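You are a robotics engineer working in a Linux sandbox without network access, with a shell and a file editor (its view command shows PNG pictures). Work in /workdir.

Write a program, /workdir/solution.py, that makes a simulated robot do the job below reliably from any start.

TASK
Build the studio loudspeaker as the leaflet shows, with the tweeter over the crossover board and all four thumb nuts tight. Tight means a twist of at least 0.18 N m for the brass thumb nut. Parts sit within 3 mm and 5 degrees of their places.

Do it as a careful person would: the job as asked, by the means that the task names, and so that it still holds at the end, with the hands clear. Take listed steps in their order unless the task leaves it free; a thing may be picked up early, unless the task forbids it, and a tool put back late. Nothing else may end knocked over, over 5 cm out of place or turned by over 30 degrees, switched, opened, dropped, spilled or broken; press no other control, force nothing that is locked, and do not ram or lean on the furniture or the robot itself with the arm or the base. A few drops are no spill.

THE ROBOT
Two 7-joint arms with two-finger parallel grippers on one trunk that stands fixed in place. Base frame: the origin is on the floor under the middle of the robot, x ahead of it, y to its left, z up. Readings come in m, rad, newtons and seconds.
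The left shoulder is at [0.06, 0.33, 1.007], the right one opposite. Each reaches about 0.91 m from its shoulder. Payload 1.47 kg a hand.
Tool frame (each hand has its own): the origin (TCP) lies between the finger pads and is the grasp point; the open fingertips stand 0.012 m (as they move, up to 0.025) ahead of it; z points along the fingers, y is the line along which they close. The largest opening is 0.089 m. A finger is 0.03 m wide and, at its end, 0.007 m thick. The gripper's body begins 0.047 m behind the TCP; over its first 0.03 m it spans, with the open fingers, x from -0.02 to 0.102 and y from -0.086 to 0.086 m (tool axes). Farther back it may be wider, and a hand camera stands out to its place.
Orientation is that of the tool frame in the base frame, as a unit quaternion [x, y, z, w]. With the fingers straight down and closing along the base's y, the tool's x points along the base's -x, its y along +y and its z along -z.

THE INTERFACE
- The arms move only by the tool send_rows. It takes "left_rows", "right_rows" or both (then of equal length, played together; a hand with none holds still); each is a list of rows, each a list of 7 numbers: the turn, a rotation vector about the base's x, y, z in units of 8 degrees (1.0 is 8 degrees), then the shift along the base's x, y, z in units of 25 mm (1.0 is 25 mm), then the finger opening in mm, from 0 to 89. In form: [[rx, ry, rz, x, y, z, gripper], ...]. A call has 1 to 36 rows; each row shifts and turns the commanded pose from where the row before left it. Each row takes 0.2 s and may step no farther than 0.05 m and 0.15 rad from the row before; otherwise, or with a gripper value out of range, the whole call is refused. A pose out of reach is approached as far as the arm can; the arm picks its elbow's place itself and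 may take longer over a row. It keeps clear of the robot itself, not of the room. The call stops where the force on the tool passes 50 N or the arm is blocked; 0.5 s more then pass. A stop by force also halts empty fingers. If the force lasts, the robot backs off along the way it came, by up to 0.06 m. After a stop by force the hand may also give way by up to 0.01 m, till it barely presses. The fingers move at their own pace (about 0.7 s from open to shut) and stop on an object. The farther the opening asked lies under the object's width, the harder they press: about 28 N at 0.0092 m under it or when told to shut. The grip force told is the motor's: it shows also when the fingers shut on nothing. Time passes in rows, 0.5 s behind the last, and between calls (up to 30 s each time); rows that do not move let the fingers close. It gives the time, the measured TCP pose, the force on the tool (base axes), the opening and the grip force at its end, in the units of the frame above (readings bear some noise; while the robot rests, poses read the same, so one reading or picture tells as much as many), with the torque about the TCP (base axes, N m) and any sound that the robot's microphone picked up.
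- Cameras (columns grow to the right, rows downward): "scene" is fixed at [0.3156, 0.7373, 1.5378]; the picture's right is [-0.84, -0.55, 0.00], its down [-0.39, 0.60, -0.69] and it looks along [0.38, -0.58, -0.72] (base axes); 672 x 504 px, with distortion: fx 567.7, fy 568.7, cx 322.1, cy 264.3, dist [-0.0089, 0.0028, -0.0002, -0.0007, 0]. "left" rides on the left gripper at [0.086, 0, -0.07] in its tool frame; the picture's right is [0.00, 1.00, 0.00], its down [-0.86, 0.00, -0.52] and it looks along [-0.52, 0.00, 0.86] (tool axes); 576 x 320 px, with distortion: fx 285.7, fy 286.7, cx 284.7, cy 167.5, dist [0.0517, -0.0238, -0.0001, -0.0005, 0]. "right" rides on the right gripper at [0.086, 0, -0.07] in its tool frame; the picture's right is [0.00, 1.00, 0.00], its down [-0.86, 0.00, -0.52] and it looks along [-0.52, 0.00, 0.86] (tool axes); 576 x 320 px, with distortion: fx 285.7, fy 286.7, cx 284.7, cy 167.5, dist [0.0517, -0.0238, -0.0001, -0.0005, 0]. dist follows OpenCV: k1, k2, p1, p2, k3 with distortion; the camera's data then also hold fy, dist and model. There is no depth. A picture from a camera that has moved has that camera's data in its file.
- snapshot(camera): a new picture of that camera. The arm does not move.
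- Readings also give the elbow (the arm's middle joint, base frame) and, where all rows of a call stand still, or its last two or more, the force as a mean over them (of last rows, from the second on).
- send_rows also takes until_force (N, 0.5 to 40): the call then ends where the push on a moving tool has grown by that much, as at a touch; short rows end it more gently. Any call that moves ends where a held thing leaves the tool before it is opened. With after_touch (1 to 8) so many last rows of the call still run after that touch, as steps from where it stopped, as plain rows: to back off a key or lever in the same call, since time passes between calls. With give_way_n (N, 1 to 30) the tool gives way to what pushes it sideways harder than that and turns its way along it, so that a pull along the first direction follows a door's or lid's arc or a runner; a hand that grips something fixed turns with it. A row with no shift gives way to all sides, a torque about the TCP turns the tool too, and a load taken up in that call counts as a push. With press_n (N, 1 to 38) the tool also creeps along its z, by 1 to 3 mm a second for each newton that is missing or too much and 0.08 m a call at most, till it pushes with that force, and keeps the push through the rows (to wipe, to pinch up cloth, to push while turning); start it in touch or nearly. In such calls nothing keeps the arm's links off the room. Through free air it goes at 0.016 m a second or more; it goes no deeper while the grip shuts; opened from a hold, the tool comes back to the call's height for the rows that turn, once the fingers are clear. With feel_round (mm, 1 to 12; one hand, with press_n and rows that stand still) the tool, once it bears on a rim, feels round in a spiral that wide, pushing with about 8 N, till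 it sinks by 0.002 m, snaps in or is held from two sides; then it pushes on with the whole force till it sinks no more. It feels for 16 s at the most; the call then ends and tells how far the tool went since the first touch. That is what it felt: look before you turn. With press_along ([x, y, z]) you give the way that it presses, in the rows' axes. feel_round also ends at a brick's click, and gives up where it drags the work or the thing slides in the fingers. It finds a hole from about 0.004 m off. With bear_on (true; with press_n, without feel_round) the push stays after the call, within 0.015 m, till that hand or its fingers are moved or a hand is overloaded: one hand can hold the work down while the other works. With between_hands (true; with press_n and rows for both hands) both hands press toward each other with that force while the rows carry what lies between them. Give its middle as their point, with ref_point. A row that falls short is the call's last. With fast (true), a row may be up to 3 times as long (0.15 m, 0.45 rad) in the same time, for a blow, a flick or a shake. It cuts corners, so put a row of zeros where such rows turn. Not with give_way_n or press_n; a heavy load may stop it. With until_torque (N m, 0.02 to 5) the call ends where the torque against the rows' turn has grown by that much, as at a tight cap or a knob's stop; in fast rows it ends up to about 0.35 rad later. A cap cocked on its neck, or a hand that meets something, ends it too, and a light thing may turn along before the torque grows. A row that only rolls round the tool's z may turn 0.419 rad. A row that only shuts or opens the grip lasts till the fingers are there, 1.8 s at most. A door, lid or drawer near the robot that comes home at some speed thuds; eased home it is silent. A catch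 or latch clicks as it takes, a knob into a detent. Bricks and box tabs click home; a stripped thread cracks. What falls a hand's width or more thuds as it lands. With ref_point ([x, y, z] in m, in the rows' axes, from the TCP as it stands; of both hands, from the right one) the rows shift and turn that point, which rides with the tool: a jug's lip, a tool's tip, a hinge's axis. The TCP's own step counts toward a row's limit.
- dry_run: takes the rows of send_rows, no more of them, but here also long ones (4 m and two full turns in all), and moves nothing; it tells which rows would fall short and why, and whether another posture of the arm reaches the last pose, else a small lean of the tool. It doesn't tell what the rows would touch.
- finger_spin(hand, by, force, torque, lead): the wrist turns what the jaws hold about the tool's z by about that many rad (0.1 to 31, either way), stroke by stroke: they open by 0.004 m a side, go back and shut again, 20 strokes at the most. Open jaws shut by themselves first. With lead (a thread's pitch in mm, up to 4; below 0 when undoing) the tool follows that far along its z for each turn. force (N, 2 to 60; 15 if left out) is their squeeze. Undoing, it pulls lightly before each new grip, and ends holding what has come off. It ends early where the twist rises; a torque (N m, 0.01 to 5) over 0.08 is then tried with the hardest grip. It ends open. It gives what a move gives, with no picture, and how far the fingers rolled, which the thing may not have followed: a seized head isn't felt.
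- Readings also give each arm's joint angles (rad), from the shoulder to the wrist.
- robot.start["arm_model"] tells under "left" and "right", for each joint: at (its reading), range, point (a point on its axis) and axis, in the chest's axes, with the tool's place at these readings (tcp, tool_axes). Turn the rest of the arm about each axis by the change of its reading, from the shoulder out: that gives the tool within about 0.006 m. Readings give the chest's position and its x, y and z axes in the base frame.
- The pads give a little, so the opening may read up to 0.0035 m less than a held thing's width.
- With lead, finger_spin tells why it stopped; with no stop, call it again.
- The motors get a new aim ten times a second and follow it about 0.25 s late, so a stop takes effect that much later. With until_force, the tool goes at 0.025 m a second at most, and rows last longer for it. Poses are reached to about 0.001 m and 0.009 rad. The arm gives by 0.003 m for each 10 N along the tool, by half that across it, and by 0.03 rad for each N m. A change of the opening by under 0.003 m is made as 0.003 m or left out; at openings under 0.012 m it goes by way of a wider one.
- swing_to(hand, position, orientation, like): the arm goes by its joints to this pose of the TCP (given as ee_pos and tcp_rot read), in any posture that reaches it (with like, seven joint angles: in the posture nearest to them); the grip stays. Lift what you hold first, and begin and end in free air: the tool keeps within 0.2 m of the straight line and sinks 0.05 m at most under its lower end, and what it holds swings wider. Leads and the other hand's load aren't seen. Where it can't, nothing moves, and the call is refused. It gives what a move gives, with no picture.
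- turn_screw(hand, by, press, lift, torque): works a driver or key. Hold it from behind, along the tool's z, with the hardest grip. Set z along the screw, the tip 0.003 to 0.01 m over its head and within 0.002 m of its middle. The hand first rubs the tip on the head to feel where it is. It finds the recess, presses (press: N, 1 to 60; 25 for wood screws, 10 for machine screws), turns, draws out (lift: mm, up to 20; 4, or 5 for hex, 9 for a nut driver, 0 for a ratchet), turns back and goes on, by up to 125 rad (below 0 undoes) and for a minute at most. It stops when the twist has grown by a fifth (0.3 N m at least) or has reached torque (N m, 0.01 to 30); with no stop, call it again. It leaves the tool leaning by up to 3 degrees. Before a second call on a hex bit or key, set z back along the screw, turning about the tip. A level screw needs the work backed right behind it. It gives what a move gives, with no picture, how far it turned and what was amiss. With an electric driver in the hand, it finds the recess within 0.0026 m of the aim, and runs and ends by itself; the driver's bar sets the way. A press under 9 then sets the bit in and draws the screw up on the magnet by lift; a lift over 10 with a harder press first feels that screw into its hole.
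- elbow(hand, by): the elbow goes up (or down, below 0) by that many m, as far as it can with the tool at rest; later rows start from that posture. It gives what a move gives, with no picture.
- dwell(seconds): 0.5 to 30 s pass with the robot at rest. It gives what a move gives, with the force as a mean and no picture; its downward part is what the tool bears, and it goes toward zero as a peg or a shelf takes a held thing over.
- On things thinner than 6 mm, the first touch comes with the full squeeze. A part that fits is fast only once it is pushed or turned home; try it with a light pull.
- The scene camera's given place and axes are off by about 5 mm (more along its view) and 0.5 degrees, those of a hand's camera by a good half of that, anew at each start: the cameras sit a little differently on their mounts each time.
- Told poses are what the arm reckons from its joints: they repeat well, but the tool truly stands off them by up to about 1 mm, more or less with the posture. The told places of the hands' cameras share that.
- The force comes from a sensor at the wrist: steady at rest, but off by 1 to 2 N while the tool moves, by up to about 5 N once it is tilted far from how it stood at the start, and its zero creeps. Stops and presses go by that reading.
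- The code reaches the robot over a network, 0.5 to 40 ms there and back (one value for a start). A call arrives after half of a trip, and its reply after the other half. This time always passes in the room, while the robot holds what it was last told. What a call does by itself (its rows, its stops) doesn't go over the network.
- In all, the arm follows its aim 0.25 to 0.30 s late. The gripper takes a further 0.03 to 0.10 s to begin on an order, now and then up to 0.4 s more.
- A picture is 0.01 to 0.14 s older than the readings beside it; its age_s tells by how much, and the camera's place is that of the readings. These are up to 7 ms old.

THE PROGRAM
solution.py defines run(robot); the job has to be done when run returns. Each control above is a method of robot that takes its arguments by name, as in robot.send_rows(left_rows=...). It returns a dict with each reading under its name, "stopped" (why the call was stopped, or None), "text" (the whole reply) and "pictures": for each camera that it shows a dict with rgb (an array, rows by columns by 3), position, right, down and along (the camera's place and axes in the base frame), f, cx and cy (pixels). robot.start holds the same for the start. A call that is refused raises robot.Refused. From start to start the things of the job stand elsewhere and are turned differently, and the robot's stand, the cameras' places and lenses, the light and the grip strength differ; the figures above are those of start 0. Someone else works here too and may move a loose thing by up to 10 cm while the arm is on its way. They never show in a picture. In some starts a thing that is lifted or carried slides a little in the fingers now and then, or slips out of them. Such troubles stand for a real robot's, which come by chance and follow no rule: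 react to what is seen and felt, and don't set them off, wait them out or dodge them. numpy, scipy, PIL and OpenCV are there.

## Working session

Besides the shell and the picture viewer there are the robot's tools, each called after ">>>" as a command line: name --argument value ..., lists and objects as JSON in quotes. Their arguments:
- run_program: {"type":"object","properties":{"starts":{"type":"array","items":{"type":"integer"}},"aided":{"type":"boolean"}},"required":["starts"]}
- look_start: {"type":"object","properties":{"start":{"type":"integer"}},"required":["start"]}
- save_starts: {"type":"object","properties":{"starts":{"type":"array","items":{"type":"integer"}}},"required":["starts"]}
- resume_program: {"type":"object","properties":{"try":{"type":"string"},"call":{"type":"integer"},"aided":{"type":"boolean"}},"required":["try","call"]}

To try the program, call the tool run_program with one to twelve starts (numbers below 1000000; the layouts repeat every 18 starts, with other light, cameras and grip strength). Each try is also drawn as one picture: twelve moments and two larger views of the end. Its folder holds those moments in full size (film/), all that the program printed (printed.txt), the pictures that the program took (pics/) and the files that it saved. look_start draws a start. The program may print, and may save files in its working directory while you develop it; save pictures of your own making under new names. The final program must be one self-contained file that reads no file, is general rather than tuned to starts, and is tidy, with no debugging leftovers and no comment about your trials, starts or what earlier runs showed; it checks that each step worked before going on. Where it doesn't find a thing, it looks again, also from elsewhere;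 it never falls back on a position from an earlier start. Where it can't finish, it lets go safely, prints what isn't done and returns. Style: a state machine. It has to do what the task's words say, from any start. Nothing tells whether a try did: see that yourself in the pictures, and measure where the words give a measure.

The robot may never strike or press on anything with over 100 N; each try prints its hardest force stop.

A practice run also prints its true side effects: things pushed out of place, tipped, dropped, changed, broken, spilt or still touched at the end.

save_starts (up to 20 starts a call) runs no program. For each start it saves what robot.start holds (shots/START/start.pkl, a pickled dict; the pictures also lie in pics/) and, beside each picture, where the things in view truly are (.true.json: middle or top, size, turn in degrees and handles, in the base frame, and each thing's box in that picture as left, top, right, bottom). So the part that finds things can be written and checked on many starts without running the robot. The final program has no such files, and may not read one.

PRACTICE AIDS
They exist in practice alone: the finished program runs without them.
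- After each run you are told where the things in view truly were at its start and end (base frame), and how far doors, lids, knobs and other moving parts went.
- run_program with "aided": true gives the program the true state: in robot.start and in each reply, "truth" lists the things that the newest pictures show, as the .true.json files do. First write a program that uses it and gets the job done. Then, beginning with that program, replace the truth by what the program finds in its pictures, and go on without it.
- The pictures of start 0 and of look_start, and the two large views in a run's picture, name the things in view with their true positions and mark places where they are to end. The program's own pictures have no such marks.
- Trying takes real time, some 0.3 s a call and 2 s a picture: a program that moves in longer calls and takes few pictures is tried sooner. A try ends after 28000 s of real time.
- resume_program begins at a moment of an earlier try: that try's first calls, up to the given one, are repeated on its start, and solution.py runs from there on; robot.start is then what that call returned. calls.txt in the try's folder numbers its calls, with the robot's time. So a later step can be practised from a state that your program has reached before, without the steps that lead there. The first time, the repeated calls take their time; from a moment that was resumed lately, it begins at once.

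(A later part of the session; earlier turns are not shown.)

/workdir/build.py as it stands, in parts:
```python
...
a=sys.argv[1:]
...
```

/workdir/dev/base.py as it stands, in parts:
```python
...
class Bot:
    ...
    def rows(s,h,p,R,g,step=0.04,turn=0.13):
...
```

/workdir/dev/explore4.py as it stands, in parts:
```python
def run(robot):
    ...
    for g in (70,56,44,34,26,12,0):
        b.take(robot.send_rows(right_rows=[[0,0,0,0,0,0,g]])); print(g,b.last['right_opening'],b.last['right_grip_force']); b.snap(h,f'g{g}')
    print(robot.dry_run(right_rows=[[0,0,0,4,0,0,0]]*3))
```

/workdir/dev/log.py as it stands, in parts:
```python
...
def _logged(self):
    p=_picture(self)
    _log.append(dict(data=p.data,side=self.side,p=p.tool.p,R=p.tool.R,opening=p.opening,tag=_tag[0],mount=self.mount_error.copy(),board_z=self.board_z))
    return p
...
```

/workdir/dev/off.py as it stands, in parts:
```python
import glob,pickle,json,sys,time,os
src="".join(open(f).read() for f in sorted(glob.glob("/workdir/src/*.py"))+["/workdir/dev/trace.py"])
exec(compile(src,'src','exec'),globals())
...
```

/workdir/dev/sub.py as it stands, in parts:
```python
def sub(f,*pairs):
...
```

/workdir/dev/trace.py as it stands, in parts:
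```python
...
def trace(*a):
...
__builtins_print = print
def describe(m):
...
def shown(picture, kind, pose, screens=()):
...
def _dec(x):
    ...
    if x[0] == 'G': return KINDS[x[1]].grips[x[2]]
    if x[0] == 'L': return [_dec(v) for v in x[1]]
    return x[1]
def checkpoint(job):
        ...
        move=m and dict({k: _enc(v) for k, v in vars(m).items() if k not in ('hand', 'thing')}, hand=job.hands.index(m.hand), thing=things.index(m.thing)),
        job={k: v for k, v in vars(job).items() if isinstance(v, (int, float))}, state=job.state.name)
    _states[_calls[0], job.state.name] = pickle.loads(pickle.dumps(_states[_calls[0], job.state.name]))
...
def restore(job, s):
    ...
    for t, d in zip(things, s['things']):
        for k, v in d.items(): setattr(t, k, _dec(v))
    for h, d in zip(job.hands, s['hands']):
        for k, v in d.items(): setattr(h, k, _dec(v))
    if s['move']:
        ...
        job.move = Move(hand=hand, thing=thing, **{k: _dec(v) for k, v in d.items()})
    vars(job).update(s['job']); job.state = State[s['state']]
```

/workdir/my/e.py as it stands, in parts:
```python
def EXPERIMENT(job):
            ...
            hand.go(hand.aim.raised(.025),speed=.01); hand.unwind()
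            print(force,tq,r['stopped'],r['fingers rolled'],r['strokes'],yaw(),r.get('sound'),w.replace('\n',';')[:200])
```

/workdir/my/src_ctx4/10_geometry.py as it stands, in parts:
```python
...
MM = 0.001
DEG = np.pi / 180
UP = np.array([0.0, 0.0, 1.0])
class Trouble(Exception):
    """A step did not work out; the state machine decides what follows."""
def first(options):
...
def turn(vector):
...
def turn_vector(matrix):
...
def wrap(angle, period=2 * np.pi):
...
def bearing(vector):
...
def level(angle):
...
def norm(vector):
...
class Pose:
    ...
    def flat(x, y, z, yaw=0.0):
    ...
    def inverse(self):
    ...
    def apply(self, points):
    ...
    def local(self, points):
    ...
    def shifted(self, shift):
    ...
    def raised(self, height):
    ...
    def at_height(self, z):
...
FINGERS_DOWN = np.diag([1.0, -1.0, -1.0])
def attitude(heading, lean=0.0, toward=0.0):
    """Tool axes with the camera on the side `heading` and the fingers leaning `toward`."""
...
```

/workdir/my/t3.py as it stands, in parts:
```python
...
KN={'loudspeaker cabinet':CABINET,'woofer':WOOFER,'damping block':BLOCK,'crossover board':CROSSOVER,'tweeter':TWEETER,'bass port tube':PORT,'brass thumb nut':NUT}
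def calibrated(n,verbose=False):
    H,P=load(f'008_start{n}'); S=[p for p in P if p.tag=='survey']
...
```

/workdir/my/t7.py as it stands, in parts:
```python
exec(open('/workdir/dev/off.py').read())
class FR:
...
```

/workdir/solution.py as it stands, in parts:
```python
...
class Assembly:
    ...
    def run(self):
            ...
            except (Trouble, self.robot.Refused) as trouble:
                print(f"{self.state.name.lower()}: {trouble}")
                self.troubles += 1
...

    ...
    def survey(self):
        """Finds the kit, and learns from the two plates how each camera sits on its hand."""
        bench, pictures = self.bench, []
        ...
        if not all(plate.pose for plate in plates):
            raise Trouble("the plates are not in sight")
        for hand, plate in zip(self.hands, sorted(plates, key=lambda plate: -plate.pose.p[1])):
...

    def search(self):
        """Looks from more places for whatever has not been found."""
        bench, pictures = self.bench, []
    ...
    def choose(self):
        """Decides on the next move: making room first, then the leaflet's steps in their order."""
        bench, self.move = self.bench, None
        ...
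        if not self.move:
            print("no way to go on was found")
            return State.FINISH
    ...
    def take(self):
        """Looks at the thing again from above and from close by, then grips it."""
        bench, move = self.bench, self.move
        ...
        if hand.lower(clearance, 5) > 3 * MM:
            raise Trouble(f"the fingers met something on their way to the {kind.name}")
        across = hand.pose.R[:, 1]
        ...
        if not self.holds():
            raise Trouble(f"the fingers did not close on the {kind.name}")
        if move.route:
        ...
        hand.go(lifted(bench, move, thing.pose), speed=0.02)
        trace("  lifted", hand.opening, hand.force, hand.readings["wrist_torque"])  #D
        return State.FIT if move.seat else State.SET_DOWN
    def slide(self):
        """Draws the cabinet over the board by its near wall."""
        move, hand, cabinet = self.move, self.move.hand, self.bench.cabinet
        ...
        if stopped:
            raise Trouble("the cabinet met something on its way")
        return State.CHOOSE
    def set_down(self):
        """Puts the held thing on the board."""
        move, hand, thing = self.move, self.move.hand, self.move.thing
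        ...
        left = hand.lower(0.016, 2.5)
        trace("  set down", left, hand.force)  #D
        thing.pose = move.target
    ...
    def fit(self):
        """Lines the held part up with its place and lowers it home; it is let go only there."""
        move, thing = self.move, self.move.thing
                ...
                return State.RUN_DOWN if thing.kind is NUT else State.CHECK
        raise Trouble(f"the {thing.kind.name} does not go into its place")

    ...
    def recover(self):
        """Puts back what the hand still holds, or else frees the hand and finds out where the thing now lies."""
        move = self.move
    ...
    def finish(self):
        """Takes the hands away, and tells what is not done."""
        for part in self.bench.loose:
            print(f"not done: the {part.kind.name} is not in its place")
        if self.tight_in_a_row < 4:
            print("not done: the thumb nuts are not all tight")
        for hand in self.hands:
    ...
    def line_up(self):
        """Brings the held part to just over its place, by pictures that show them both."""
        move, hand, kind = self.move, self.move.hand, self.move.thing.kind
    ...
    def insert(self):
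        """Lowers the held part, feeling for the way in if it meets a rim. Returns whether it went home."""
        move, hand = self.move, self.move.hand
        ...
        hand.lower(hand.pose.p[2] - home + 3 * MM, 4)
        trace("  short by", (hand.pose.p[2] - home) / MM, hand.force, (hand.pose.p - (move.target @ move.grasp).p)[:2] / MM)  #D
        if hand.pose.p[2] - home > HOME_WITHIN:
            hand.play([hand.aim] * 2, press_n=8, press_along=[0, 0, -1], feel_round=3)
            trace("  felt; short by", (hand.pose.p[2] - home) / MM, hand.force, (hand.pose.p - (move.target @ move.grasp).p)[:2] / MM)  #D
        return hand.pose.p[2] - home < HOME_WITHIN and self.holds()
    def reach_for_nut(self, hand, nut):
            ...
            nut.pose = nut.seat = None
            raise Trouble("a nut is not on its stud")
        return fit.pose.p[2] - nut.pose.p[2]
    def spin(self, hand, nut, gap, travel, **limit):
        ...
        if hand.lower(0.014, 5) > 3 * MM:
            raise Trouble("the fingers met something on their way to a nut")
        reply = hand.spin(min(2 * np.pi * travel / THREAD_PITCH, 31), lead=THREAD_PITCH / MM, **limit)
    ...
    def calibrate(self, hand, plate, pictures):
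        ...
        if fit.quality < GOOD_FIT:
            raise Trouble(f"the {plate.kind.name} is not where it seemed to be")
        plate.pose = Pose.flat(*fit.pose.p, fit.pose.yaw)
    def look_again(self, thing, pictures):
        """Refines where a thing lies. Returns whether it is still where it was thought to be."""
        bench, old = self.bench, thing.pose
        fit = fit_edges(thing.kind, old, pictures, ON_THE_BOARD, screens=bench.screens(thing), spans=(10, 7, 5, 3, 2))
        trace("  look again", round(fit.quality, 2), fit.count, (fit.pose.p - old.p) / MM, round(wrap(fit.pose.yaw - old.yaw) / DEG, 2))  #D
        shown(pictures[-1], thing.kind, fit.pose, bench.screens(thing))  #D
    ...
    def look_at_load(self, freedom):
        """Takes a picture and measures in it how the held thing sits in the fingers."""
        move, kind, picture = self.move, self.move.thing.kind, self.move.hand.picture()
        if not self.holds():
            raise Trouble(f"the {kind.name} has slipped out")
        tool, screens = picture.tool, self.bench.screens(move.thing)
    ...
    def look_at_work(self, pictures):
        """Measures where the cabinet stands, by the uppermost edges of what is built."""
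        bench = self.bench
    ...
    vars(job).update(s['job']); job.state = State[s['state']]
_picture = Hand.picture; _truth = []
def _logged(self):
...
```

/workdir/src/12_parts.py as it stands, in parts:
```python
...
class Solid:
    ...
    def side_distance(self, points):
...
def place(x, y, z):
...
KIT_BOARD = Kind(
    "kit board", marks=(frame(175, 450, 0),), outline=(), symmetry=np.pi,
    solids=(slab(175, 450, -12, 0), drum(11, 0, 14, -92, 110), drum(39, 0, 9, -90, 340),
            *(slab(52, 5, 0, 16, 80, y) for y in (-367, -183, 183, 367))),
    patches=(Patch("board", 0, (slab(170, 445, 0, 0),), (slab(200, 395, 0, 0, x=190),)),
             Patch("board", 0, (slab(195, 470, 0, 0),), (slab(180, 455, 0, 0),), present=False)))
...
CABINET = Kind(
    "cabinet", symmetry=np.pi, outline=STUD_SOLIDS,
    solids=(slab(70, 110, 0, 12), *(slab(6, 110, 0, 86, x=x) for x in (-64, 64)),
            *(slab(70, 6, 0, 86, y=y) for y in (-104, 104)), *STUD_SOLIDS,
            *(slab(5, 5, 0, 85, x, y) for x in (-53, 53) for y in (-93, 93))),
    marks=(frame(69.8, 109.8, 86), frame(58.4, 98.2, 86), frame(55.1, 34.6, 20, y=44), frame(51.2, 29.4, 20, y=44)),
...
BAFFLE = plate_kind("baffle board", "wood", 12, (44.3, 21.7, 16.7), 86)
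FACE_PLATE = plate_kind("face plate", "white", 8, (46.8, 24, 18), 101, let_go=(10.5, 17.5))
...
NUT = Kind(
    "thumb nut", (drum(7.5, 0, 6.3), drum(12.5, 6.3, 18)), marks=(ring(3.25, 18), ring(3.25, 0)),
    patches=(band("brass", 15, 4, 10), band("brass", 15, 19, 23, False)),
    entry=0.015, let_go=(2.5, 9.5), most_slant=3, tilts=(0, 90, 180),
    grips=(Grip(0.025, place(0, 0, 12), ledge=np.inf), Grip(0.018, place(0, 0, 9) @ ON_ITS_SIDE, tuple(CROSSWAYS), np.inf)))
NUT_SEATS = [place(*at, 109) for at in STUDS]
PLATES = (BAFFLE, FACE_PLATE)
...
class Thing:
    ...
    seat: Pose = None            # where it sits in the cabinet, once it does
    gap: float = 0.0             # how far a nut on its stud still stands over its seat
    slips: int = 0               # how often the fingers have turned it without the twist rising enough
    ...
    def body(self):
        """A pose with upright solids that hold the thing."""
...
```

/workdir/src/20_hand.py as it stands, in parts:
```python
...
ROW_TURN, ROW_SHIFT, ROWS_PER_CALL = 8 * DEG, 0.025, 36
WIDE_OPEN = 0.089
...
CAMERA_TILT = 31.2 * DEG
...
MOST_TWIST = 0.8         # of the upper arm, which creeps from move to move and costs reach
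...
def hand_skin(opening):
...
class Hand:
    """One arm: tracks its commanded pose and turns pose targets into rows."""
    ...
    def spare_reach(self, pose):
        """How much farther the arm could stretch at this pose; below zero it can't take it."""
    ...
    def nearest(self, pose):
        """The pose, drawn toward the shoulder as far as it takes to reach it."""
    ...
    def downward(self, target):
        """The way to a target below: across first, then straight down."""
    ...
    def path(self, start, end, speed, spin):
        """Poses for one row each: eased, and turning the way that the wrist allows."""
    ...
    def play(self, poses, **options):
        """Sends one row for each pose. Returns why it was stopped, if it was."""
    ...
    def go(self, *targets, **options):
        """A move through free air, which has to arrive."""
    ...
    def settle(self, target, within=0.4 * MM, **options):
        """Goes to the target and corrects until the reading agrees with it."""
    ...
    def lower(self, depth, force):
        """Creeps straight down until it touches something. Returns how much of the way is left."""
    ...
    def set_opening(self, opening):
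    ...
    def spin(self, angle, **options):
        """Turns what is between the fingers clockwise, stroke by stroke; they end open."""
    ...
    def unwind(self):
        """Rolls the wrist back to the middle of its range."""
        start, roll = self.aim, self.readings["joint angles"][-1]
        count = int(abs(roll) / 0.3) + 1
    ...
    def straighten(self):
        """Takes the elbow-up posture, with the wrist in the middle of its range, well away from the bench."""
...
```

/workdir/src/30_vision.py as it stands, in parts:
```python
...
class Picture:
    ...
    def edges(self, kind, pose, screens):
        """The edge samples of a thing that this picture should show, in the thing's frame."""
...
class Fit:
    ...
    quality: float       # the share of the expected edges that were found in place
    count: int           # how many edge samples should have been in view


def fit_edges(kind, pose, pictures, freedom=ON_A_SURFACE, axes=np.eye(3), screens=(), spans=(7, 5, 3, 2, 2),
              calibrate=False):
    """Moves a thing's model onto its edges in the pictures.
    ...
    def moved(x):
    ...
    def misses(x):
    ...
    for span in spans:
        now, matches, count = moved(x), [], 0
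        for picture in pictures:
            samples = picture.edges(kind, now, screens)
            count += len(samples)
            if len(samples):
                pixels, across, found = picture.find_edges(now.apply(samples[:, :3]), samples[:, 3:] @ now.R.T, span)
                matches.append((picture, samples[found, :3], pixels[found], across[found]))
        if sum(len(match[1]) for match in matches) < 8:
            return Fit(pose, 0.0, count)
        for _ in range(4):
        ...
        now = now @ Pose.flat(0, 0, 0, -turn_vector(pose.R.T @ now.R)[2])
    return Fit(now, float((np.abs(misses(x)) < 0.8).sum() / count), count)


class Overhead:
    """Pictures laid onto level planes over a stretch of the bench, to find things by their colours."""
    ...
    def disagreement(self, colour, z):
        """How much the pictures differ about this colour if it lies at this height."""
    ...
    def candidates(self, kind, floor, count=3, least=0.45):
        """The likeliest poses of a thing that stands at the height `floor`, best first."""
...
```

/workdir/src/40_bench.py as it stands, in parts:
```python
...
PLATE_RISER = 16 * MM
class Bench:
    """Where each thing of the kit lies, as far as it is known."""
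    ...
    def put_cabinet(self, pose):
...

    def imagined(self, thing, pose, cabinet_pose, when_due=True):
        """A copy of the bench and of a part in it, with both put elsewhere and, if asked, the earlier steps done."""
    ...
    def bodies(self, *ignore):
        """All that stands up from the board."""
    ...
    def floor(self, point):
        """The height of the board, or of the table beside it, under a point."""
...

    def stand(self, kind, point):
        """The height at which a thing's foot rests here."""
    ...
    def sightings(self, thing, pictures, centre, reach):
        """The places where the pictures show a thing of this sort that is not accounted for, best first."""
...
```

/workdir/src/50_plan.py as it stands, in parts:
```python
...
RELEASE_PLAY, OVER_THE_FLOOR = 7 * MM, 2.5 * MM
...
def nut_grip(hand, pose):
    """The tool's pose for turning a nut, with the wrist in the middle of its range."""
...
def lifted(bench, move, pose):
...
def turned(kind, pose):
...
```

```bash
cd /workdir && sed -i 's/opening=p.opening, /opening=self.opening, /' dev/trace.py; grep -n "opening" dev/trace.py dev/off.py | cut -c1-140; git status 2>/dev/null | head -2; grep -c unhidden src/30_vision.py; cat > src/60_job.py <<'E'


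# ------------------------------------------------------------- the state machine

class State(Enum):
    SURVEY = auto()
    SEARCH = auto()
    CHOOSE = auto()
    TAKE = auto()
    SLIDE = auto()
    SET_DOWN = auto()
    FIT = auto()
    CHECK = auto()
    RUN_DOWN = auto()
    TIGHTEN = auto()
    RECOVER = auto()
    FINISH = auto()
    DONE = auto()


LOOK_DOWN = attitude(0, CAMERA_TILT, 0)
GOOD_FIT = 0.55
FIXED = 1e-5
# How far a thing may be off what is known of it: three shifts and three turns.
ON_THE_BOARD = np.array([0.01, 0.01, 0.6 * MM, FIXED, FIXED, 0.1])
JUST_LIFTED = np.array([0.4 * MM, 0.5 * MM, 0.15 * MM, 0.002, 0.004, 0.01])
HELD_STILL = np.array([0.05 * MM, 0.1 * MM, 0.05 * MM, FIXED, FIXED, FIXED])
SLID_IN_THE_FINGERS = np.array([3 * MM, 0.3 * MM, 4 * MM, 0.005, 0.08, 0.01])
IN_ITS_SEAT = np.array([3 * MM, 3 * MM, 2 * MM, 0.03, 0.03, 0.05])
ON_ITS_STUD = np.array([2 * MM, 2 * MM, 4 * MM, FIXED, FIXED, FIXED])

SQUEEZE = 0.012              # how far under a thing's width the fingers are sent
THREAD_PITCH, THREAD_LENGTH = 1.0 * MM, 5.7 * MM
RUN_DOWN_GAP = 0.8 * MM      # a nut is left this loose until all four are on, or the face plate would tilt
NEARLY_DOWN = 2.2 * MM
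TWISTS = (0.26, 0.23, 0.21)  # N m; the lower ones where the fingers slip before the first is reached
CROSSWISE = (0, 3, 1, 2)
MOST_TROUBLES, MOST_STEPS = 16, 400


class Assembly:
    def __init__(self, robot):
        self.robot = robot
        self.hands = [Hand(robot, "left"), Hand(robot, "right")]
        self.hand = self.hands[0]        # the one that is at work
        self.bench = Bench()
        self.move = None
        self.steps = 0
        self.searches = 0
        self.troubles = 0
        self.tightenings = 0
        self.tight_in_a_row = 0
        self.state = State.SURVEY

    def run(self):
        steps = {State.SURVEY: self.survey, State.SEARCH: self.search, State.CHOOSE: self.choose,
                 State.TAKE: self.take, State.SLIDE: self.slide, State.SET_DOWN: self.set_down,
                 State.FIT: self.fit, State.CHECK: self.check, State.RUN_DOWN: self.run_down,
                 State.TIGHTEN: self.tighten, State.RECOVER: self.recover, State.FINISH: self.finish}
        while self.state is not State.DONE:
            checkpoint(self)  #D
            self.steps += 1
            try:
                self.state = steps[self.state]()
            except (Trouble, self.robot.Refused) as trouble:
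                print(f"{self.state.name.lower()}: {trouble}")
                self.troubles += 1
                if self.state is State.FINISH:
                    self.state = State.DONE
                else:
                    self.state = State.RECOVER if self.troubles < MOST_TROUBLES + 4 else State.FINISH

    # -- states

    def survey(self):
        """Finds the kit, and learns from the two plates how each camera sits on its hand."""
        bench, pictures = self.bench, []
        for hand in self.hands:
            hand.straighten()
            for y in (0.08, 0.27, 0.43):
                hand.go(Pose(np.array([0.58, y * hand.sign, hand.drawn_in.p[2]]), LOOK_DOWN))
                pictures.append(hand.picture())
        overhead = Overhead(pictures, (0.68, 0), (0.27, 0.68), 5 * MM)
        height = min(np.arange(0.62, 0.88, 0.01), key=lambda z: overhead.disagreement("board", z))
        plates = [bench.part(kind) for kind in (BAFFLE, FACE_PLATE)]
        for plate in plates:
            for _, guess in overhead.candidates(plate.kind, height, 1):
                plate.pose = guess
        if not all(plate.pose for plate in plates):
            raise Trouble("the plates are not in sight")
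        for hand, plate in zip(self.hands, sorted(plates, key=lambda plate: -plate.pose.p[1])):
            self.calibrate(hand, plate, [picture for picture in pictures if picture.hand is hand])
        height = np.mean([plate.pose.p[2] for plate in plates]) - PLATE_RISER
        middle = np.mean([plate.pose.p for plate in plates], 0)
        guess = Pose.flat(*middle[:2], height, plates[0].pose.yaw) @ place(-80, 0, 0)
        bench.board.pose = fit_edges(KIT_BOARD, guess, pictures, screens=[plate.body() for plate in plates]).pose
        trace("board", bench.board.pose.p, bench.board.pose.yaw)  #D
        bench.search(pictures)
        return State.SEARCH

    def search(self):
        """Looks from more places for whatever has not been found."""
        bench, pictures = self.bench, []
        for thing in bench.missing:
            if thing.last_seen is not None:
                self.look_around(thing, thing.last_seen)
        for ahead, aside in ((0.105, 0.10), (-0.08, 0.12), (-0.08, 0.36), (0.09, 0.36)):
            if not bench.missing:
                self.searches = 0
                return State.CHOOSE
            for hand in self.hands:
                offset = 0.03 * level(2.4 * self.searches) * bool(self.searches)
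                point = bench.board.pose.apply((ahead, aside * hand.sign, 0.26)) + offset
                self.travel(hand, hand.nearest(Pose(point, LOOK_DOWN)))
                pictures.append(hand.picture())
            bench.search(pictures)
        self.searches += 1
        if bench.missing and self.searches >= 3:
            return State.FINISH
        return State.SEARCH

    def choose(self):
        """Decides on the next move: making room first, then the leaflet's steps in their order."""
        bench, self.move = self.bench, None
        if self.troubles > MOST_TROUBLES or self.steps > MOST_STEPS:
            return State.FINISH
        if bench.missing:
            return State.SEARCH
        if any(part.gap > NEARLY_DOWN for part in bench.parts):
            return State.RUN_DOWN
        if not bench.loose:
            return State.FINISH if self.all_tight or self.tightenings >= 32 else State.TIGHTEN
        self.move = plan_next(bench, self.hands)
        if not self.move:
            print("no way to go on was found")
            return State.FINISH
        trace(describe(self.move))  #D
        return State.TAKE

    def take(self):
        """Looks at the thing again from above and from close by, then grips it."""
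        bench, move = self.bench, self.move
        hand, thing, kind = move.hand, move.thing, move.thing.kind
        if abs(hand.readings["joint angles"][2]) > MOST_TWIST:
            trace("  twisted", np.array(hand.readings["joint angles"]))  #D
            self.travel(hand, hand.drawn_in)
            hand.straighten()
        if move.seat and kind in PLATES:
            self.travel(hand, lifted(bench, move, move.target))
            self.look_at_work([hand.picture()])
        self.travel(hand, lifted(bench, move, thing.pose))
        pictures = [hand.picture()]
        if not self.look_again(thing, pictures):
            return State.CHOOSE
        hand.opening_aim = move.grip.width + move.grip.play
        top = thing.pose.apply(kind.rims)[:, 2].max() if kind is not CABINET else thing.pose.p[2] + 0.086
        clearance = top + 0.012 - (thing.pose @ move.grasp).apply(hand_skin(move.grip.width))[:, 2].min()
        hand.play([hand.aim] * 2)
        hand.go(*hand.downward((thing.pose @ move.grasp).raised(clearance)), speed=0.025)
        pictures.append(hand.picture())
        if not self.look_again(thing, pictures):
            return State.CHOOSE
        tool = thing.pose @ move.grasp
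        hand.settle(tool.raised(clearance), 0.7 * MM)
        if hand.lower(clearance, 5) > 3 * MM:
            raise Trouble(f"the fingers met something on their way to the {kind.name}")
        across = hand.pose.R[:, 1]
        move.grasp = thing.pose.shifted(across * ((hand.pose.p - tool.p) @ across)).inverse() @ hand.pose
        hand.set_opening(move.grip.width - SQUEEZE)
        trace("  grip", hand.opening, hand.readings["grip_force"], hand.force, (hand.pose.p - tool.p) / MM, np.array(hand.readings["joint angles"][:3]))  #D
        if not self.holds():
            raise Trouble(f"the fingers did not close on the {kind.name}")
        if move.route:
            return State.SLIDE
        move.held, thing.failed = True, ()
        hand.go(hand.aim.raised(0.012), speed=0.006)
        return State.FIT if move.seat else State.SET_DOWN

    def slide(self):
        """Draws the cabinet over the board by its near wall."""
        move, hand, cabinet = self.move, self.hand, self.bench.cabinet
        start = hand.aim
        stopped = hand.move(*(start.shifted(pose.p - move.route[0].p) for pose in move.route[1:]),
                            speed=0.005, until_force=20)
        trace("  slid", stopped, hand.force)  #D
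        end = hand.pose @ move.grasp.inverse()
        self.bench.put_cabinet(Pose.flat(*end.p[:2], cabinet.pose.p[2], end.yaw))
        self.let_go(0.02)
        self.look_again(cabinet, [hand.picture()])
        if stopped:
            raise Trouble("the cabinet met something on its way")
        return State.CHOOSE

    def set_down(self):
        """Puts the held thing on the board."""
        move, hand, thing = self.move, self.hand, self.move.thing
        self.carry((move.target @ move.grasp).raised(0.015))
        self.look_at_load(JUST_LIFTED)
        hand.go(*hand.downward((move.target @ move.grasp).raised(0.010)), speed=0.015)
        left = hand.lower(0.014, 2.5)
        trace("  set down", left, hand.force)  #D
        thing.pose = move.target
        self.let_go(move.grip.play)
        self.look_again(thing, [hand.picture()])
        return State.CHOOSE

    def fit(self):
        """Lines the held part up with its place and lowers it home; it is let go only there."""
        move, thing = self.move, self.move.thing
        for _ in range(3):
            self.carry(lifted(self.bench, move, move.target))
            self.line_up()
            if self.insert():
                self.bench.seat(thing, move.seat)
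                self.let_go(RELEASE_PLAY)
                return State.CHOOSE if thing.kind is NUT else State.CHECK
        raise Trouble(f"the {thing.kind.name} does not go into its place")

    def check(self):
        """Looks from all sides whether the part that was let go sits in its place."""
        bench, thing = self.bench, self.move.thing
        pictures = self.pictures_of(self.hand, bench.cabinet.pose.apply(thing.seat.p) + UP * thing.kind.height, 3)
        if thing.kind not in PLATES:
            self.look_at_work(pictures)
        fit = fit_edges(thing.kind, thing.pose, pictures, IN_ITS_SEAT, screens=bench.screens(thing))
        off = thing.pose.inverse() @ fit.pose
        trace("  check", round(fit.quality, 2), fit.count, off.p / MM, turn_vector(off.R) / DEG)  #D
        for picture in pictures: shown(picture, thing.kind, fit.pose, bench.screens(thing))  #D
        return State.CHOOSE

    def run_down(self):
        """Spins a nut that was put on its stud down to just over the face plate."""
        nut = max(self.bench.parts, key=lambda part: part.gap)
        pose = self.look_at_nut(nut)
        if nut.gap > NEARLY_DOWN:
            self.screw(pose, min(nut.gap, THREAD_LENGTH) - RUN_DOWN_GAP)
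        return State.CHOOSE

    def tighten(self):
        """Tightens one nut. They are taken crosswise, round after round, since each can ease the others."""
        seat = NUT_SEATS[CROSSWISE[self.tightenings % 4]]
        nut = next(part for part in self.bench.parts if part.seat is seat)
        in_a_row, self.tight_in_a_row = self.tight_in_a_row, 0
        self.tightenings += 1
        pose = self.look_at_nut(nut)
        if self.screw(pose, max(nut.gap, 0) + 2 * THREAD_PITCH, torque=TWISTS[min(nut.slips, 2)]):
            self.tight_in_a_row = in_a_row + (nut.gap < NEARLY_DOWN)
        else:
            nut.slips += 1
        return State.CHOOSE

    def recover(self):
        """Puts back what the hand still holds, or else frees the hand and finds out where the thing now lies."""
        hand, move = self.hand, self.move
        if not self.bench.board.pose:
            return State.FINISH
        hand.aim = hand.pose
        if move and move.held and self.holds():
            if move.target is not move.thing.pose:
                move.seat, move.target = None, move.thing.pose
                return State.SET_DOWN
            hand.lower(hand.pose.p[2] - self.bench.board.pose.p[2], 3)
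        if move and move.held:
            move.thing.pose, move.thing.last_seen = None, (hand.pose @ move.grasp.inverse()).p
        elif move and not move.thing.seat:
            move.thing.failed += (hand.pose.R,)
        self.move = None
        hand.set_opening(hand.opening + RELEASE_PLAY)
        self.withdraw()
        return State.CHOOSE

    def finish(self):
        """Takes the hands away, and tells what is not done."""
        for part in self.bench.loose:
            print(f"not done: the {part.kind.name} is not in its place")
        if not self.all_tight:
            print("not done: the thumb nuts are not all tight")
        for hand in self.hands if self.bench.board.pose else ():
            self.travel(hand, hand.parked)
        return State.DONE

    @property
    def all_tight(self):
        return self.tightenings >= 12 and self.tight_in_a_row >= 8

    # -- moving

    def travel(self, hand, target, opening=WIDE_OPEN):
        """Moves an empty hand over everything to the target, with the other hand out of its way."""
        other = self.hand
        if other is not hand and norm(other.aim.p - other.parked.p) > 0.01:
            other.go(*self.over_everything(other, other.parked))
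        self.hand, way = hand, self.over_everything(hand, target)
        if norm(way[0].p - hand.aim.p) > 5 * MM:
            hand.go(way.pop(0))
        hand.opening_aim = opening
        hand.go(*way)

    def carry(self, target):
        way = low_way(self.bench, self.move, target)
        trace("  carry", " ".join(f"{(lowest(self.move, tool @ self.move.grasp.inverse()) - self.bench.board.pose.p[2]) / MM:.0f}" for tool in way[::3]))  #D
        if way[0].p[2] > self.hand.aim.p[2] + 2 * MM:
            self.hand.go(way[0], speed=0.02)
        self.hand.go(*way[1:], target, speed=0.026)

    def over_everything(self, hand, target):
        lowest = hand.aim.apply(hand_skin(round(hand.opening_aim, 3)))[:, 2].min()
        start = hand.aim.raised(max(self.bench.safe_height - lowest, 0))
        if start.p[2] > target.p[2]:
            return [start, hand.nearest(target.at_height(start.p[2])), target]
        return [start, hand.nearest(start.at_height(min(target.p[2], start.p[2] + 0.04))), target]

    def holds(self):
        return abs(self.hand.opening - self.move.grip.width) < 0.6 * SQUEEZE + 2 * MM

    def let_go(self, play):
        self.move.held = False
        self.hand.set_opening(max(self.hand.opening, self.move.grip.width) + play)
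        self.withdraw()

    def withdraw(self):
        hand = self.hand
        hand.go(hand.aim.raised(0.02), speed=0.008)
        hand.go(self.over_everything(hand, hand.aim)[0], speed=0.025)
        hand.set_opening(WIDE_OPEN)

    def line_up(self):
        """Brings the held part to just over its place, by pictures that show them both."""
        move, hand, kind = self.move, self.hand, self.move.thing.kind
        pictures = []
        for _ in range(5):
            pictures.append(self.look_at_load(HELD_STILL if pictures else JUST_LIFTED))
            if kind not in PLATES and len(pictures) <= 2:
                self.look_at_work(pictures)
            seat = self.bench.cabinet.pose @ move.seat
            move.target = min(turned(kind, seat), key=lambda pose: abs(wrap(pose.yaw - move.target.yaw)))
            tool = (move.target @ move.grasp).raised(kind.entry + 5 * MM)
            miss, twist = tool.p - hand.pose.p, turn_vector(tool.R @ hand.pose.R.T)
            trace("  align", miss / MM, twist / DEG)  #D
            if abs(miss[2]) < 2 * MM and norm(miss[:2]) < 0.5 * MM and norm(twist) < 0.6 * DEG:
                return
            hand.go(*hand.downward(tool), speed=0.015)
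            hand.settle(tool, 0.3 * MM)

    def insert(self):
        """Lowers the held part, feeling for the way in if it meets a rim. Returns whether it went home."""
        move, hand = self.move, self.hand
        deepest, deep_enough = (move.target @ move.grasp).p[2] + MM * np.array(move.thing.kind.let_go)
        hand.lower(hand.pose.p[2] - deepest, 4)
        trace("  short by", (hand.pose.p[2] - (move.target @ move.grasp).p[2]) / MM, hand.force, (hand.pose.p - (move.target @ move.grasp).p)[:2] / MM)  #D
        if hand.pose.p[2] > deep_enough:
            hand.play([hand.aim] * 2, press_n=8, press_along=[0, 0, -1], feel_round=3)
            trace("  felt; short by", (hand.pose.p[2] - (move.target @ move.grasp).p[2]) / MM, hand.force, (hand.pose.p - (move.target @ move.grasp).p)[:2] / MM)  #D
        if not self.holds():
            raise Trouble(f"the {move.thing.kind.name} has slipped out")
        return hand.pose.p[2] < deep_enough

    def screw(self, pose, travel, **limit):
        """Screws the nut at `pose` down by `travel` at most. Returns whether the twist rose to the limit."""
        hand, angle = self.hand, 2 * np.pi * travel / THREAD_PITCH
        grip = nut_grip(hand, pose)
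        hand.opening_aim = NUT.grips[0].width + 0.014
        hand.play([hand.aim] * 2)
        hand.settle(grip.raised(0.014), 0.4 * MM)
        if hand.lower(0.014, 5) > 3 * MM:
            raise Trouble("the fingers met something on their way to a nut")
        for _ in range(3):
            reply = hand.spin(min(angle, 31), lead=THREAD_PITCH / MM, **limit)
            trace("  spun", reply["fingers rolled"], reply["strokes"], limit, hand.readings["wrist_torque"], (hand.pose.p - grip.p) / MM, reply["t"])  #D
            angle -= reply["fingers rolled"]
            if reply["stopped"] or angle < 0.5:
                break
        hand.go(hand.aim.raised(0.025), speed=0.01)
        hand.unwind()
        return "torque asked" in (reply["stopped"] or "")

    # -- looking

    def calibrate(self, hand, plate, pictures):
        free = [0.02, 0.02, 0.02, FIXED, FIXED, 0.3]
        plate.pose = fit_edges(plate.kind, plate.pose, pictures, free, spans=(9, 7, 5, 3)).pose
        for heading, lean, back, up in ((-90, 0, 0.025, 0.13), (0, 28, 0, 0.12), (0, 0, 0.025, 0.11), (90, 0, 0.025, 0.13)):
            view = Pose(plate.pose.p + (-back, 0, up), attitude(heading * DEG * hand.sign, lean * DEG, 0))
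            hand.go(hand.nearest(view))
            pictures.append(hand.picture())
        hand.go(hand.aim.at_height(hand.parked.p[2] - 0.06).shifted((-0.06, 0, 0)), hand.parked)
        fit = fit_edges(plate.kind, plate.pose, pictures, [*free[:3], 0.004, 0.004, 0.3],
                        spans=(12, 9, 7, 5, 3, 2, 2), calibrate=True)
        trace("calibrated", fit.quality, fit.pose.p, hand.mount_error / MM)  #D
        if fit.quality < GOOD_FIT:
            raise Trouble(f"the {plate.kind.name} is not where it seemed to be")
        plate.pose = Pose.flat(*fit.pose.p, fit.pose.yaw)

    def pictures_of(self, hand, point, count):
        pictures = []
        for tool in viewpoints(self.bench, hand, point, count):
            self.travel(hand, tool)
            pictures.append(hand.picture())
        return pictures

    def look_around(self, thing, point):
        """Looks from all sides for a thing that has come down near a point."""
        bench, thing.last_seen = self.bench, None
        point = np.r_[point[:2], bench.top(point) + 0.015]
        hand = max(self.hands, key=lambda hand: hand.spare_reach(Pose(point, FINGERS_DOWN)))
        pictures = self.pictures_of(hand, point, 4)
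        note_drop(thing, point, pictures)  #D
        thing.pose = first(bench.sightings(thing, pictures, point, (0.12, 0.12)))

    def look_again(self, thing, pictures):
        """Refines where a thing lies. Returns whether it is still where it was thought to be."""
        bench, old = self.bench, thing.pose
        fit = fit_edges(thing.kind, old, pictures, ON_THE_BOARD, screens=bench.screens(thing), spans=(10, 7, 5, 3, 2))
        trace("  look again", round(fit.quality, 2), round(fit.worst, 2), fit.count, (fit.pose.p - old.p) / MM, round(wrap(fit.pose.yaw - old.yaw) / DEG, 2))  #D
        shown(pictures[-1], thing.kind, fit.pose, bench.screens(thing))  #D
        there = fit.quality > GOOD_FIT and fit.worst > 0.7 * GOOD_FIT
        pose = fit.pose if there else first(bench.sightings(thing, pictures[-1:], old.p, (0.14, 0.14)))
        if thing is bench.cabinet and pose:
            bench.put_cabinet(pose)
        thing.pose, thing.last_seen = pose, old.p
        return there and norm(pose.p - old.p) < 6 * MM

    def look_at_load(self, freedom):
        """Takes a picture and measures in it how the held thing sits in the fingers."""
        move, kind, picture = self.move, self.move.thing.kind, self.hand.picture()
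        if not self.holds():
            raise Trouble(f"the {kind.name} has slipped out")
        tool, screens = picture.tool, self.bench.screens(move.thing)
        expected = tool @ move.grasp.inverse()
        fit = fit_edges(kind, expected, [picture], freedom, tool.R, screens, spans=(5, 3, 2, 2))
        slid = max((fit_edges(kind, expected.raised(-drop), [picture], SLID_IN_THE_FINGERS, tool.R, screens, (10, 7, 5, 3, 2, 2))
                    for drop in (0, 3 * MM, 7 * MM)), key=lambda fit: fit.quality)
        far = norm(fit.pose.apply(kind.middle) - expected.apply(kind.middle)) > 1.8 * MM
        for f in (fit, slid): trace("  load", round(f.quality, 2), f.count, tool.R.T @ (f.pose.apply(kind.middle) - expected.apply(kind.middle)) / MM, tool.R.T @ turn_vector(f.pose.R @ expected.R.T) / DEG)  #D
        if slid.quality > max(fit.quality + (0 if far else 0.2), GOOD_FIT):
            fit = slid
            trace("  SLID")  #D
        shown(picture, kind, fit.pose, screens)  #D
        if fit.quality > GOOD_FIT:
            move.grasp = fit.pose.inverse() @ tool
        picture.load = [(tool @ move.grasp.inverse(), kind.solids)]
        return picture

    def look_at_work(self, pictures):
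        """Measures where the cabinet stands, by the uppermost edges of what is built."""
        bench = self.bench
        top = next((part for part in (bench.part(FACE_PLATE), bench.part(BAFFLE)) if part.seat), bench.cabinet)
        screens = bench.screens(top, *(part for part in bench.loose if self.move and part is self.move.thing))
        fit = fit_edges(top.kind, top.pose, pictures, ON_THE_BOARD, screens=screens, spans=(10, 7, 5, 3, 2))
        trace("  work", round(fit.quality, 2), fit.count, (fit.pose.p - top.pose.p) / MM, round(wrap(fit.pose.yaw - top.pose.yaw) / DEG, 2))  #D
        shown(pictures[-1], top.kind, fit.pose, screens)  #D
        if fit.quality > GOOD_FIT and fit.count > 40:
            bench.put_cabinet(fit.pose @ top.pose.inverse() @ bench.cabinet.pose)

    def look_at_nut(self, nut):
        """Measures from two sides how high a nut stands on its stud. Returns its pose, with a hand over it."""
        bench, pictures = self.bench, []
        hand = max(self.hands, key=lambda hand: hand.spare_reach(nut_grip(hand, nut.pose)))
        over = nut_grip(hand, nut.pose).at_height(bench.safe_height + 0.022)
        inward = np.sign(wrap(bearing(bench.cabinet.pose.p - over.p) - bearing(over.p - hand.shoulder)))
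        for aside in (-100 * DEG * inward, 0):
            self.travel(hand, Pose(over.p, turn(aside * UP) @ over.R), 0.06)
            pictures.append(hand.picture())
        self.look_at_work(pictures)
        fit = max((fit_edges(NUT, nut.pose.raised(gap), pictures, ON_ITS_STUD, screens=bench.screens(nut, bench.cabinet))
                   for gap in (0, 3 * MM, 6 * MM, 12 * MM)), key=lambda fit: fit.quality)
        trace("  nut", round(fit.quality, 2), round(fit.worst, 2), fit.count, (fit.pose.p - nut.pose.p) / MM)  #D
        for picture in pictures: shown(picture, NUT, fit.pose)  #D
        if fit.quality < 0.7 * GOOD_FIT or norm((fit.pose.p - nut.pose.p)[:2]) > 4 * MM:
            nut.pose, nut.seat, nut.gap, nut.last_seen = None, None, 0.0, nut.pose.p
            raise Trouble("a nut is not on its stud")
        nut.gap = fit.pose.p[2] - nut.pose.p[2]
        return fit.pose


def run(robot):
    Assembly(robot).run()
E
python3 - <<'E'
import sys; sys.path.insert(0,'/workdir/dev')
from sub import sub
sub('src/12_parts.py','''    gap: float = 0.0 ''','''    last_seen: np.ndarray = None
    gap: float = 0.0 ''')
sub('src/30_vision.py','''    count: int           # how many edge samples should have been in view
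''','''    worst: float         # the same in the picture that agrees least
    count: int           # how many edge samples should have been in view
''','''        now, matches, count = moved(x), [], 0
        for picture in pictures:
            samples = picture.edges(kind, now, screens)
            count += len(samples)
            if len(samples):
''','''        now, matches, counts = moved(x), [], []
        for picture in pictures:
            samples = picture.edges(kind, now, screens)
            if len(samples):
                counts.append(len(samples))
''','''return Fit(pose, 0.0, count)''','''return Fit(pose, 0.0, 0.0, sum(counts))''',
'''    return Fit(now, float((np.abs(misses(x)) < 0.8).sum() / count), count)
''','''    agreeing = np.split(np.abs(misses(x)) < 0.8, np.cumsum([len(match[1]) for match in matches])[:-1])
    hits, counts = np.array([part.sum() for part in agreeing]), np.array(counts)
    return Fit(now, hits.sum() / counts.sum(), (hits / counts)[counts >= min(20, counts.max())].min(), counts.sum())
''')
sub('src/40_bench.py','''    def imagined(self''','''    def seat(self, part, seat):
        part.seat, part.pose, part.gap = seat, self.cabinet.pose @ seat, THREAD_LENGTH * (part.kind is NUT)

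    def imagined(self''','''    def stand(self, kind, point):''','''    def top(self, point):
        """The height of the uppermost thing under a point."""
        tops = [pose.p[2] + solid.z1 for pose, solids in self.bodies() for solid in solids
                if solid.side_distance(pose.local(point)) < 0]
        return max([self.floor(point), *tops])

    def stand(self, kind, point):''')
sub('src/60_job.py','THREAD_PITCH, THREAD_LENGTH = 1.0 * MM, 5.7 * MM\n','')
sub('src/12_parts.py','NUT_SEATS = ','THREAD_PITCH, THREAD_LENGTH = 1.0 * MM, 5.7 * MM\nNUT_SEATS = ')
sub('dev/trace.py','''state=job.state.name)''','''state=job.state.name, hand=job.hands.index(job.hand))''',
'''    vars(job).update(s['job']);''','''    job.hand = job.hands[s.get('hand', s['move']['hand'] if s['move'] else 0)]
    vars(job).update(s['job']);''',
'''    if x[0] == 'L': return [_dec(v) for v in x[1]]''','''    if x[0] == 'L': return tuple(_dec(v) for v in x[1])''',
'''        for k, v in d.items(): setattr(h, k, _dec(v))''','''        for k, v in d.items():
            if k not in ('parked', 'drawn_in'): setattr(h, k, _dec(v))''',
'''_picture = Hand.picture;''','''_drops = []
def note_drop(thing, point, pictures):
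    e = pictures[-1].entry if pictures and hasattr(pictures[-1], 'entry') else {}
    e['drop'] = (thing.kind.name, point, [p.entry['tag'] for p in pictures if hasattr(p, 'entry')])
    for t in sorted(e.get('truth') or [], key=lambda t: norm(t['centre'] - point)):
        if thing.kind.name in t['name']: trace('  around', point, len(pictures), 'truly', t['centre'], 'tilt', t['tilt']); break
_picture = Hand.picture;''')
E
cat > dev/wrap.py <<'E'
def print(*a):
    trace('!!', *a)
    if 'left the tool' not in str(a) or not DROP_RATE: __builtins_print(f'[{_calls[0]}]', str(a[0])[:110])
DROP_RATE = 0.0; DROP_SEED = 0; DROP_KINDS = None
class Counting:
    def __init__(s, robot, start=None):
        s.r = robot; s.start = start or robot.start; s.Refused = robot.Refused; s.job = None; s.move = None; s.left = None
        s.rng = np.random.default_rng([DROP_SEED, int(1e4 * abs(s.start['left_ee_pos'][0])), int(1e4 * abs(s.start['right_ee_pos'][1]))])
    def test_drop(s, kw):
        """practice only: lets go in mid-carry so that the recovery can be tested"""
        m = s.job.move
        if not (DROP_RATE and m and m.held and s.job.state in (State.TAKE, State.FIT, State.SET_DOWN)): return None
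        if m is not s.move:
            s.move = m; way = norm(m.target.p - m.thing.pose.p) + (.16 if m.seat else .03)
            s.left = s.rng.uniform(0, way) if s.rng.random() < DROP_RATE and (not DROP_KINDS or m.thing.kind.name in DROP_KINDS) else np.inf
        key = m.hand.side + '_rows'; rows = kw.get(key)
        if not rows or len(kw) > 1: return None
        for i, row in enumerate(rows):
            s.left -= norm(np.array(row[3:6])) * ROW_SHIFT
            if s.left < 0:
                s.left = np.inf; wide = min(m.hand.opening / MM + 7, 89)
                reply = dict(s.r.send_rows(**{key: [*rows[:i], [*row[:6], wide], [0] * 6 + [wide], [0] * 6 + [wide], [0] * 6 + [max(row[6], 12.5) if row[6] > 12 else row[6]]]}))
                reply['stopped'] = 'TEST: the held thing left the tool'
                return reply
    def __getattr__(s, name):
        def call(**kw):
            _calls[0] += 1
            reply = name == 'send_rows' and s.test_drop(kw) or getattr(s.r, name)(**kw)
            if reply.get('stopped') and 'as much as was asked' not in reply['stopped'] or name == 'finger_spin' or 'feel_round' in kw: trace('    ~', name, reply.get('stopped'), '|', reply['text'].split(']]')[-1].split('truth')[0][:TEXT].replace('\n', ' ; ') if not reply.get('stopped') else '')
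            if reply.get('truth') is not None: _truth[:] = [reply['truth']]
            return reply
        return call
TEXT = 600
RESUME = None
def EXPERIMENT(job): job.run()
def run(robot):
    import traceback
    t0 = time.process_time()
    try:
        if RESUME:
            call, start, state = pickle.loads(zlib.decompress(base64.b64decode(RESUME)))
            _calls[0] = call
            job = Assembly(Counting(robot, {**start, **robot.start})); restore(job, state)
        else:
            job = Assembly(Counting(robot))
        job.robot.job = job
        EXPERIMENT(job)
    except StopIteration: pass
    except Exception: __builtins_print(traceback.format_exc()[-1500:])
    __builtins_print('calls', _calls[0], 'pics', len(_pics), 'cpu', round(time.process_time() - t0))
    open('trace.txt', 'w').write('\n'.join(_lines) + '\n')
    pickle.dump(_pics, open('log.pkl', 'wb')); pickle.dump(_states, open('states.pkl', 'wb'))
E
python3 build.py dev && (python3 my/t7.py 0 1 2 3 4 5 6 7 8 > my/o1.txt & python3 my/t7.py 9 10 11 12 13 14 15 16 17 > my/o2.txt; wait); cat my/o1.txt my/o2.txt | sed 's/ e[0-9-]* to([^)]*)//g; s/relay /R /g; s/ reach [0-9]*//' | cut -c1-420
```

```text
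dev/off.py:13:        h=H[e['side']]; h.pose=Pose(e['p'],e['R']); h.opening=e['opening']
dev/off.py:47:        hand.pose=Pose(np.array(r[s+'_ee_pos']),Rotation.from_quat(r[s+'_tcp_rot']).as_matrix()); hand.opening=r[s+'_opening']
6
Still running in the background as job /tmp/bash_jobs.1000/b45f9035f07e (pid 5350).Traceback (most recent call last):
  File "<stdin>", line 36, in <module>
  File "/workdir/dev/sub.py", line 4, in sub
    assert s.count(a)==1,(a,s.count(a)); s=s.replace(a,b)
           ^^^^^^^^^^^^^
AssertionError: ('_picture = Hand.picture;', 0)
```

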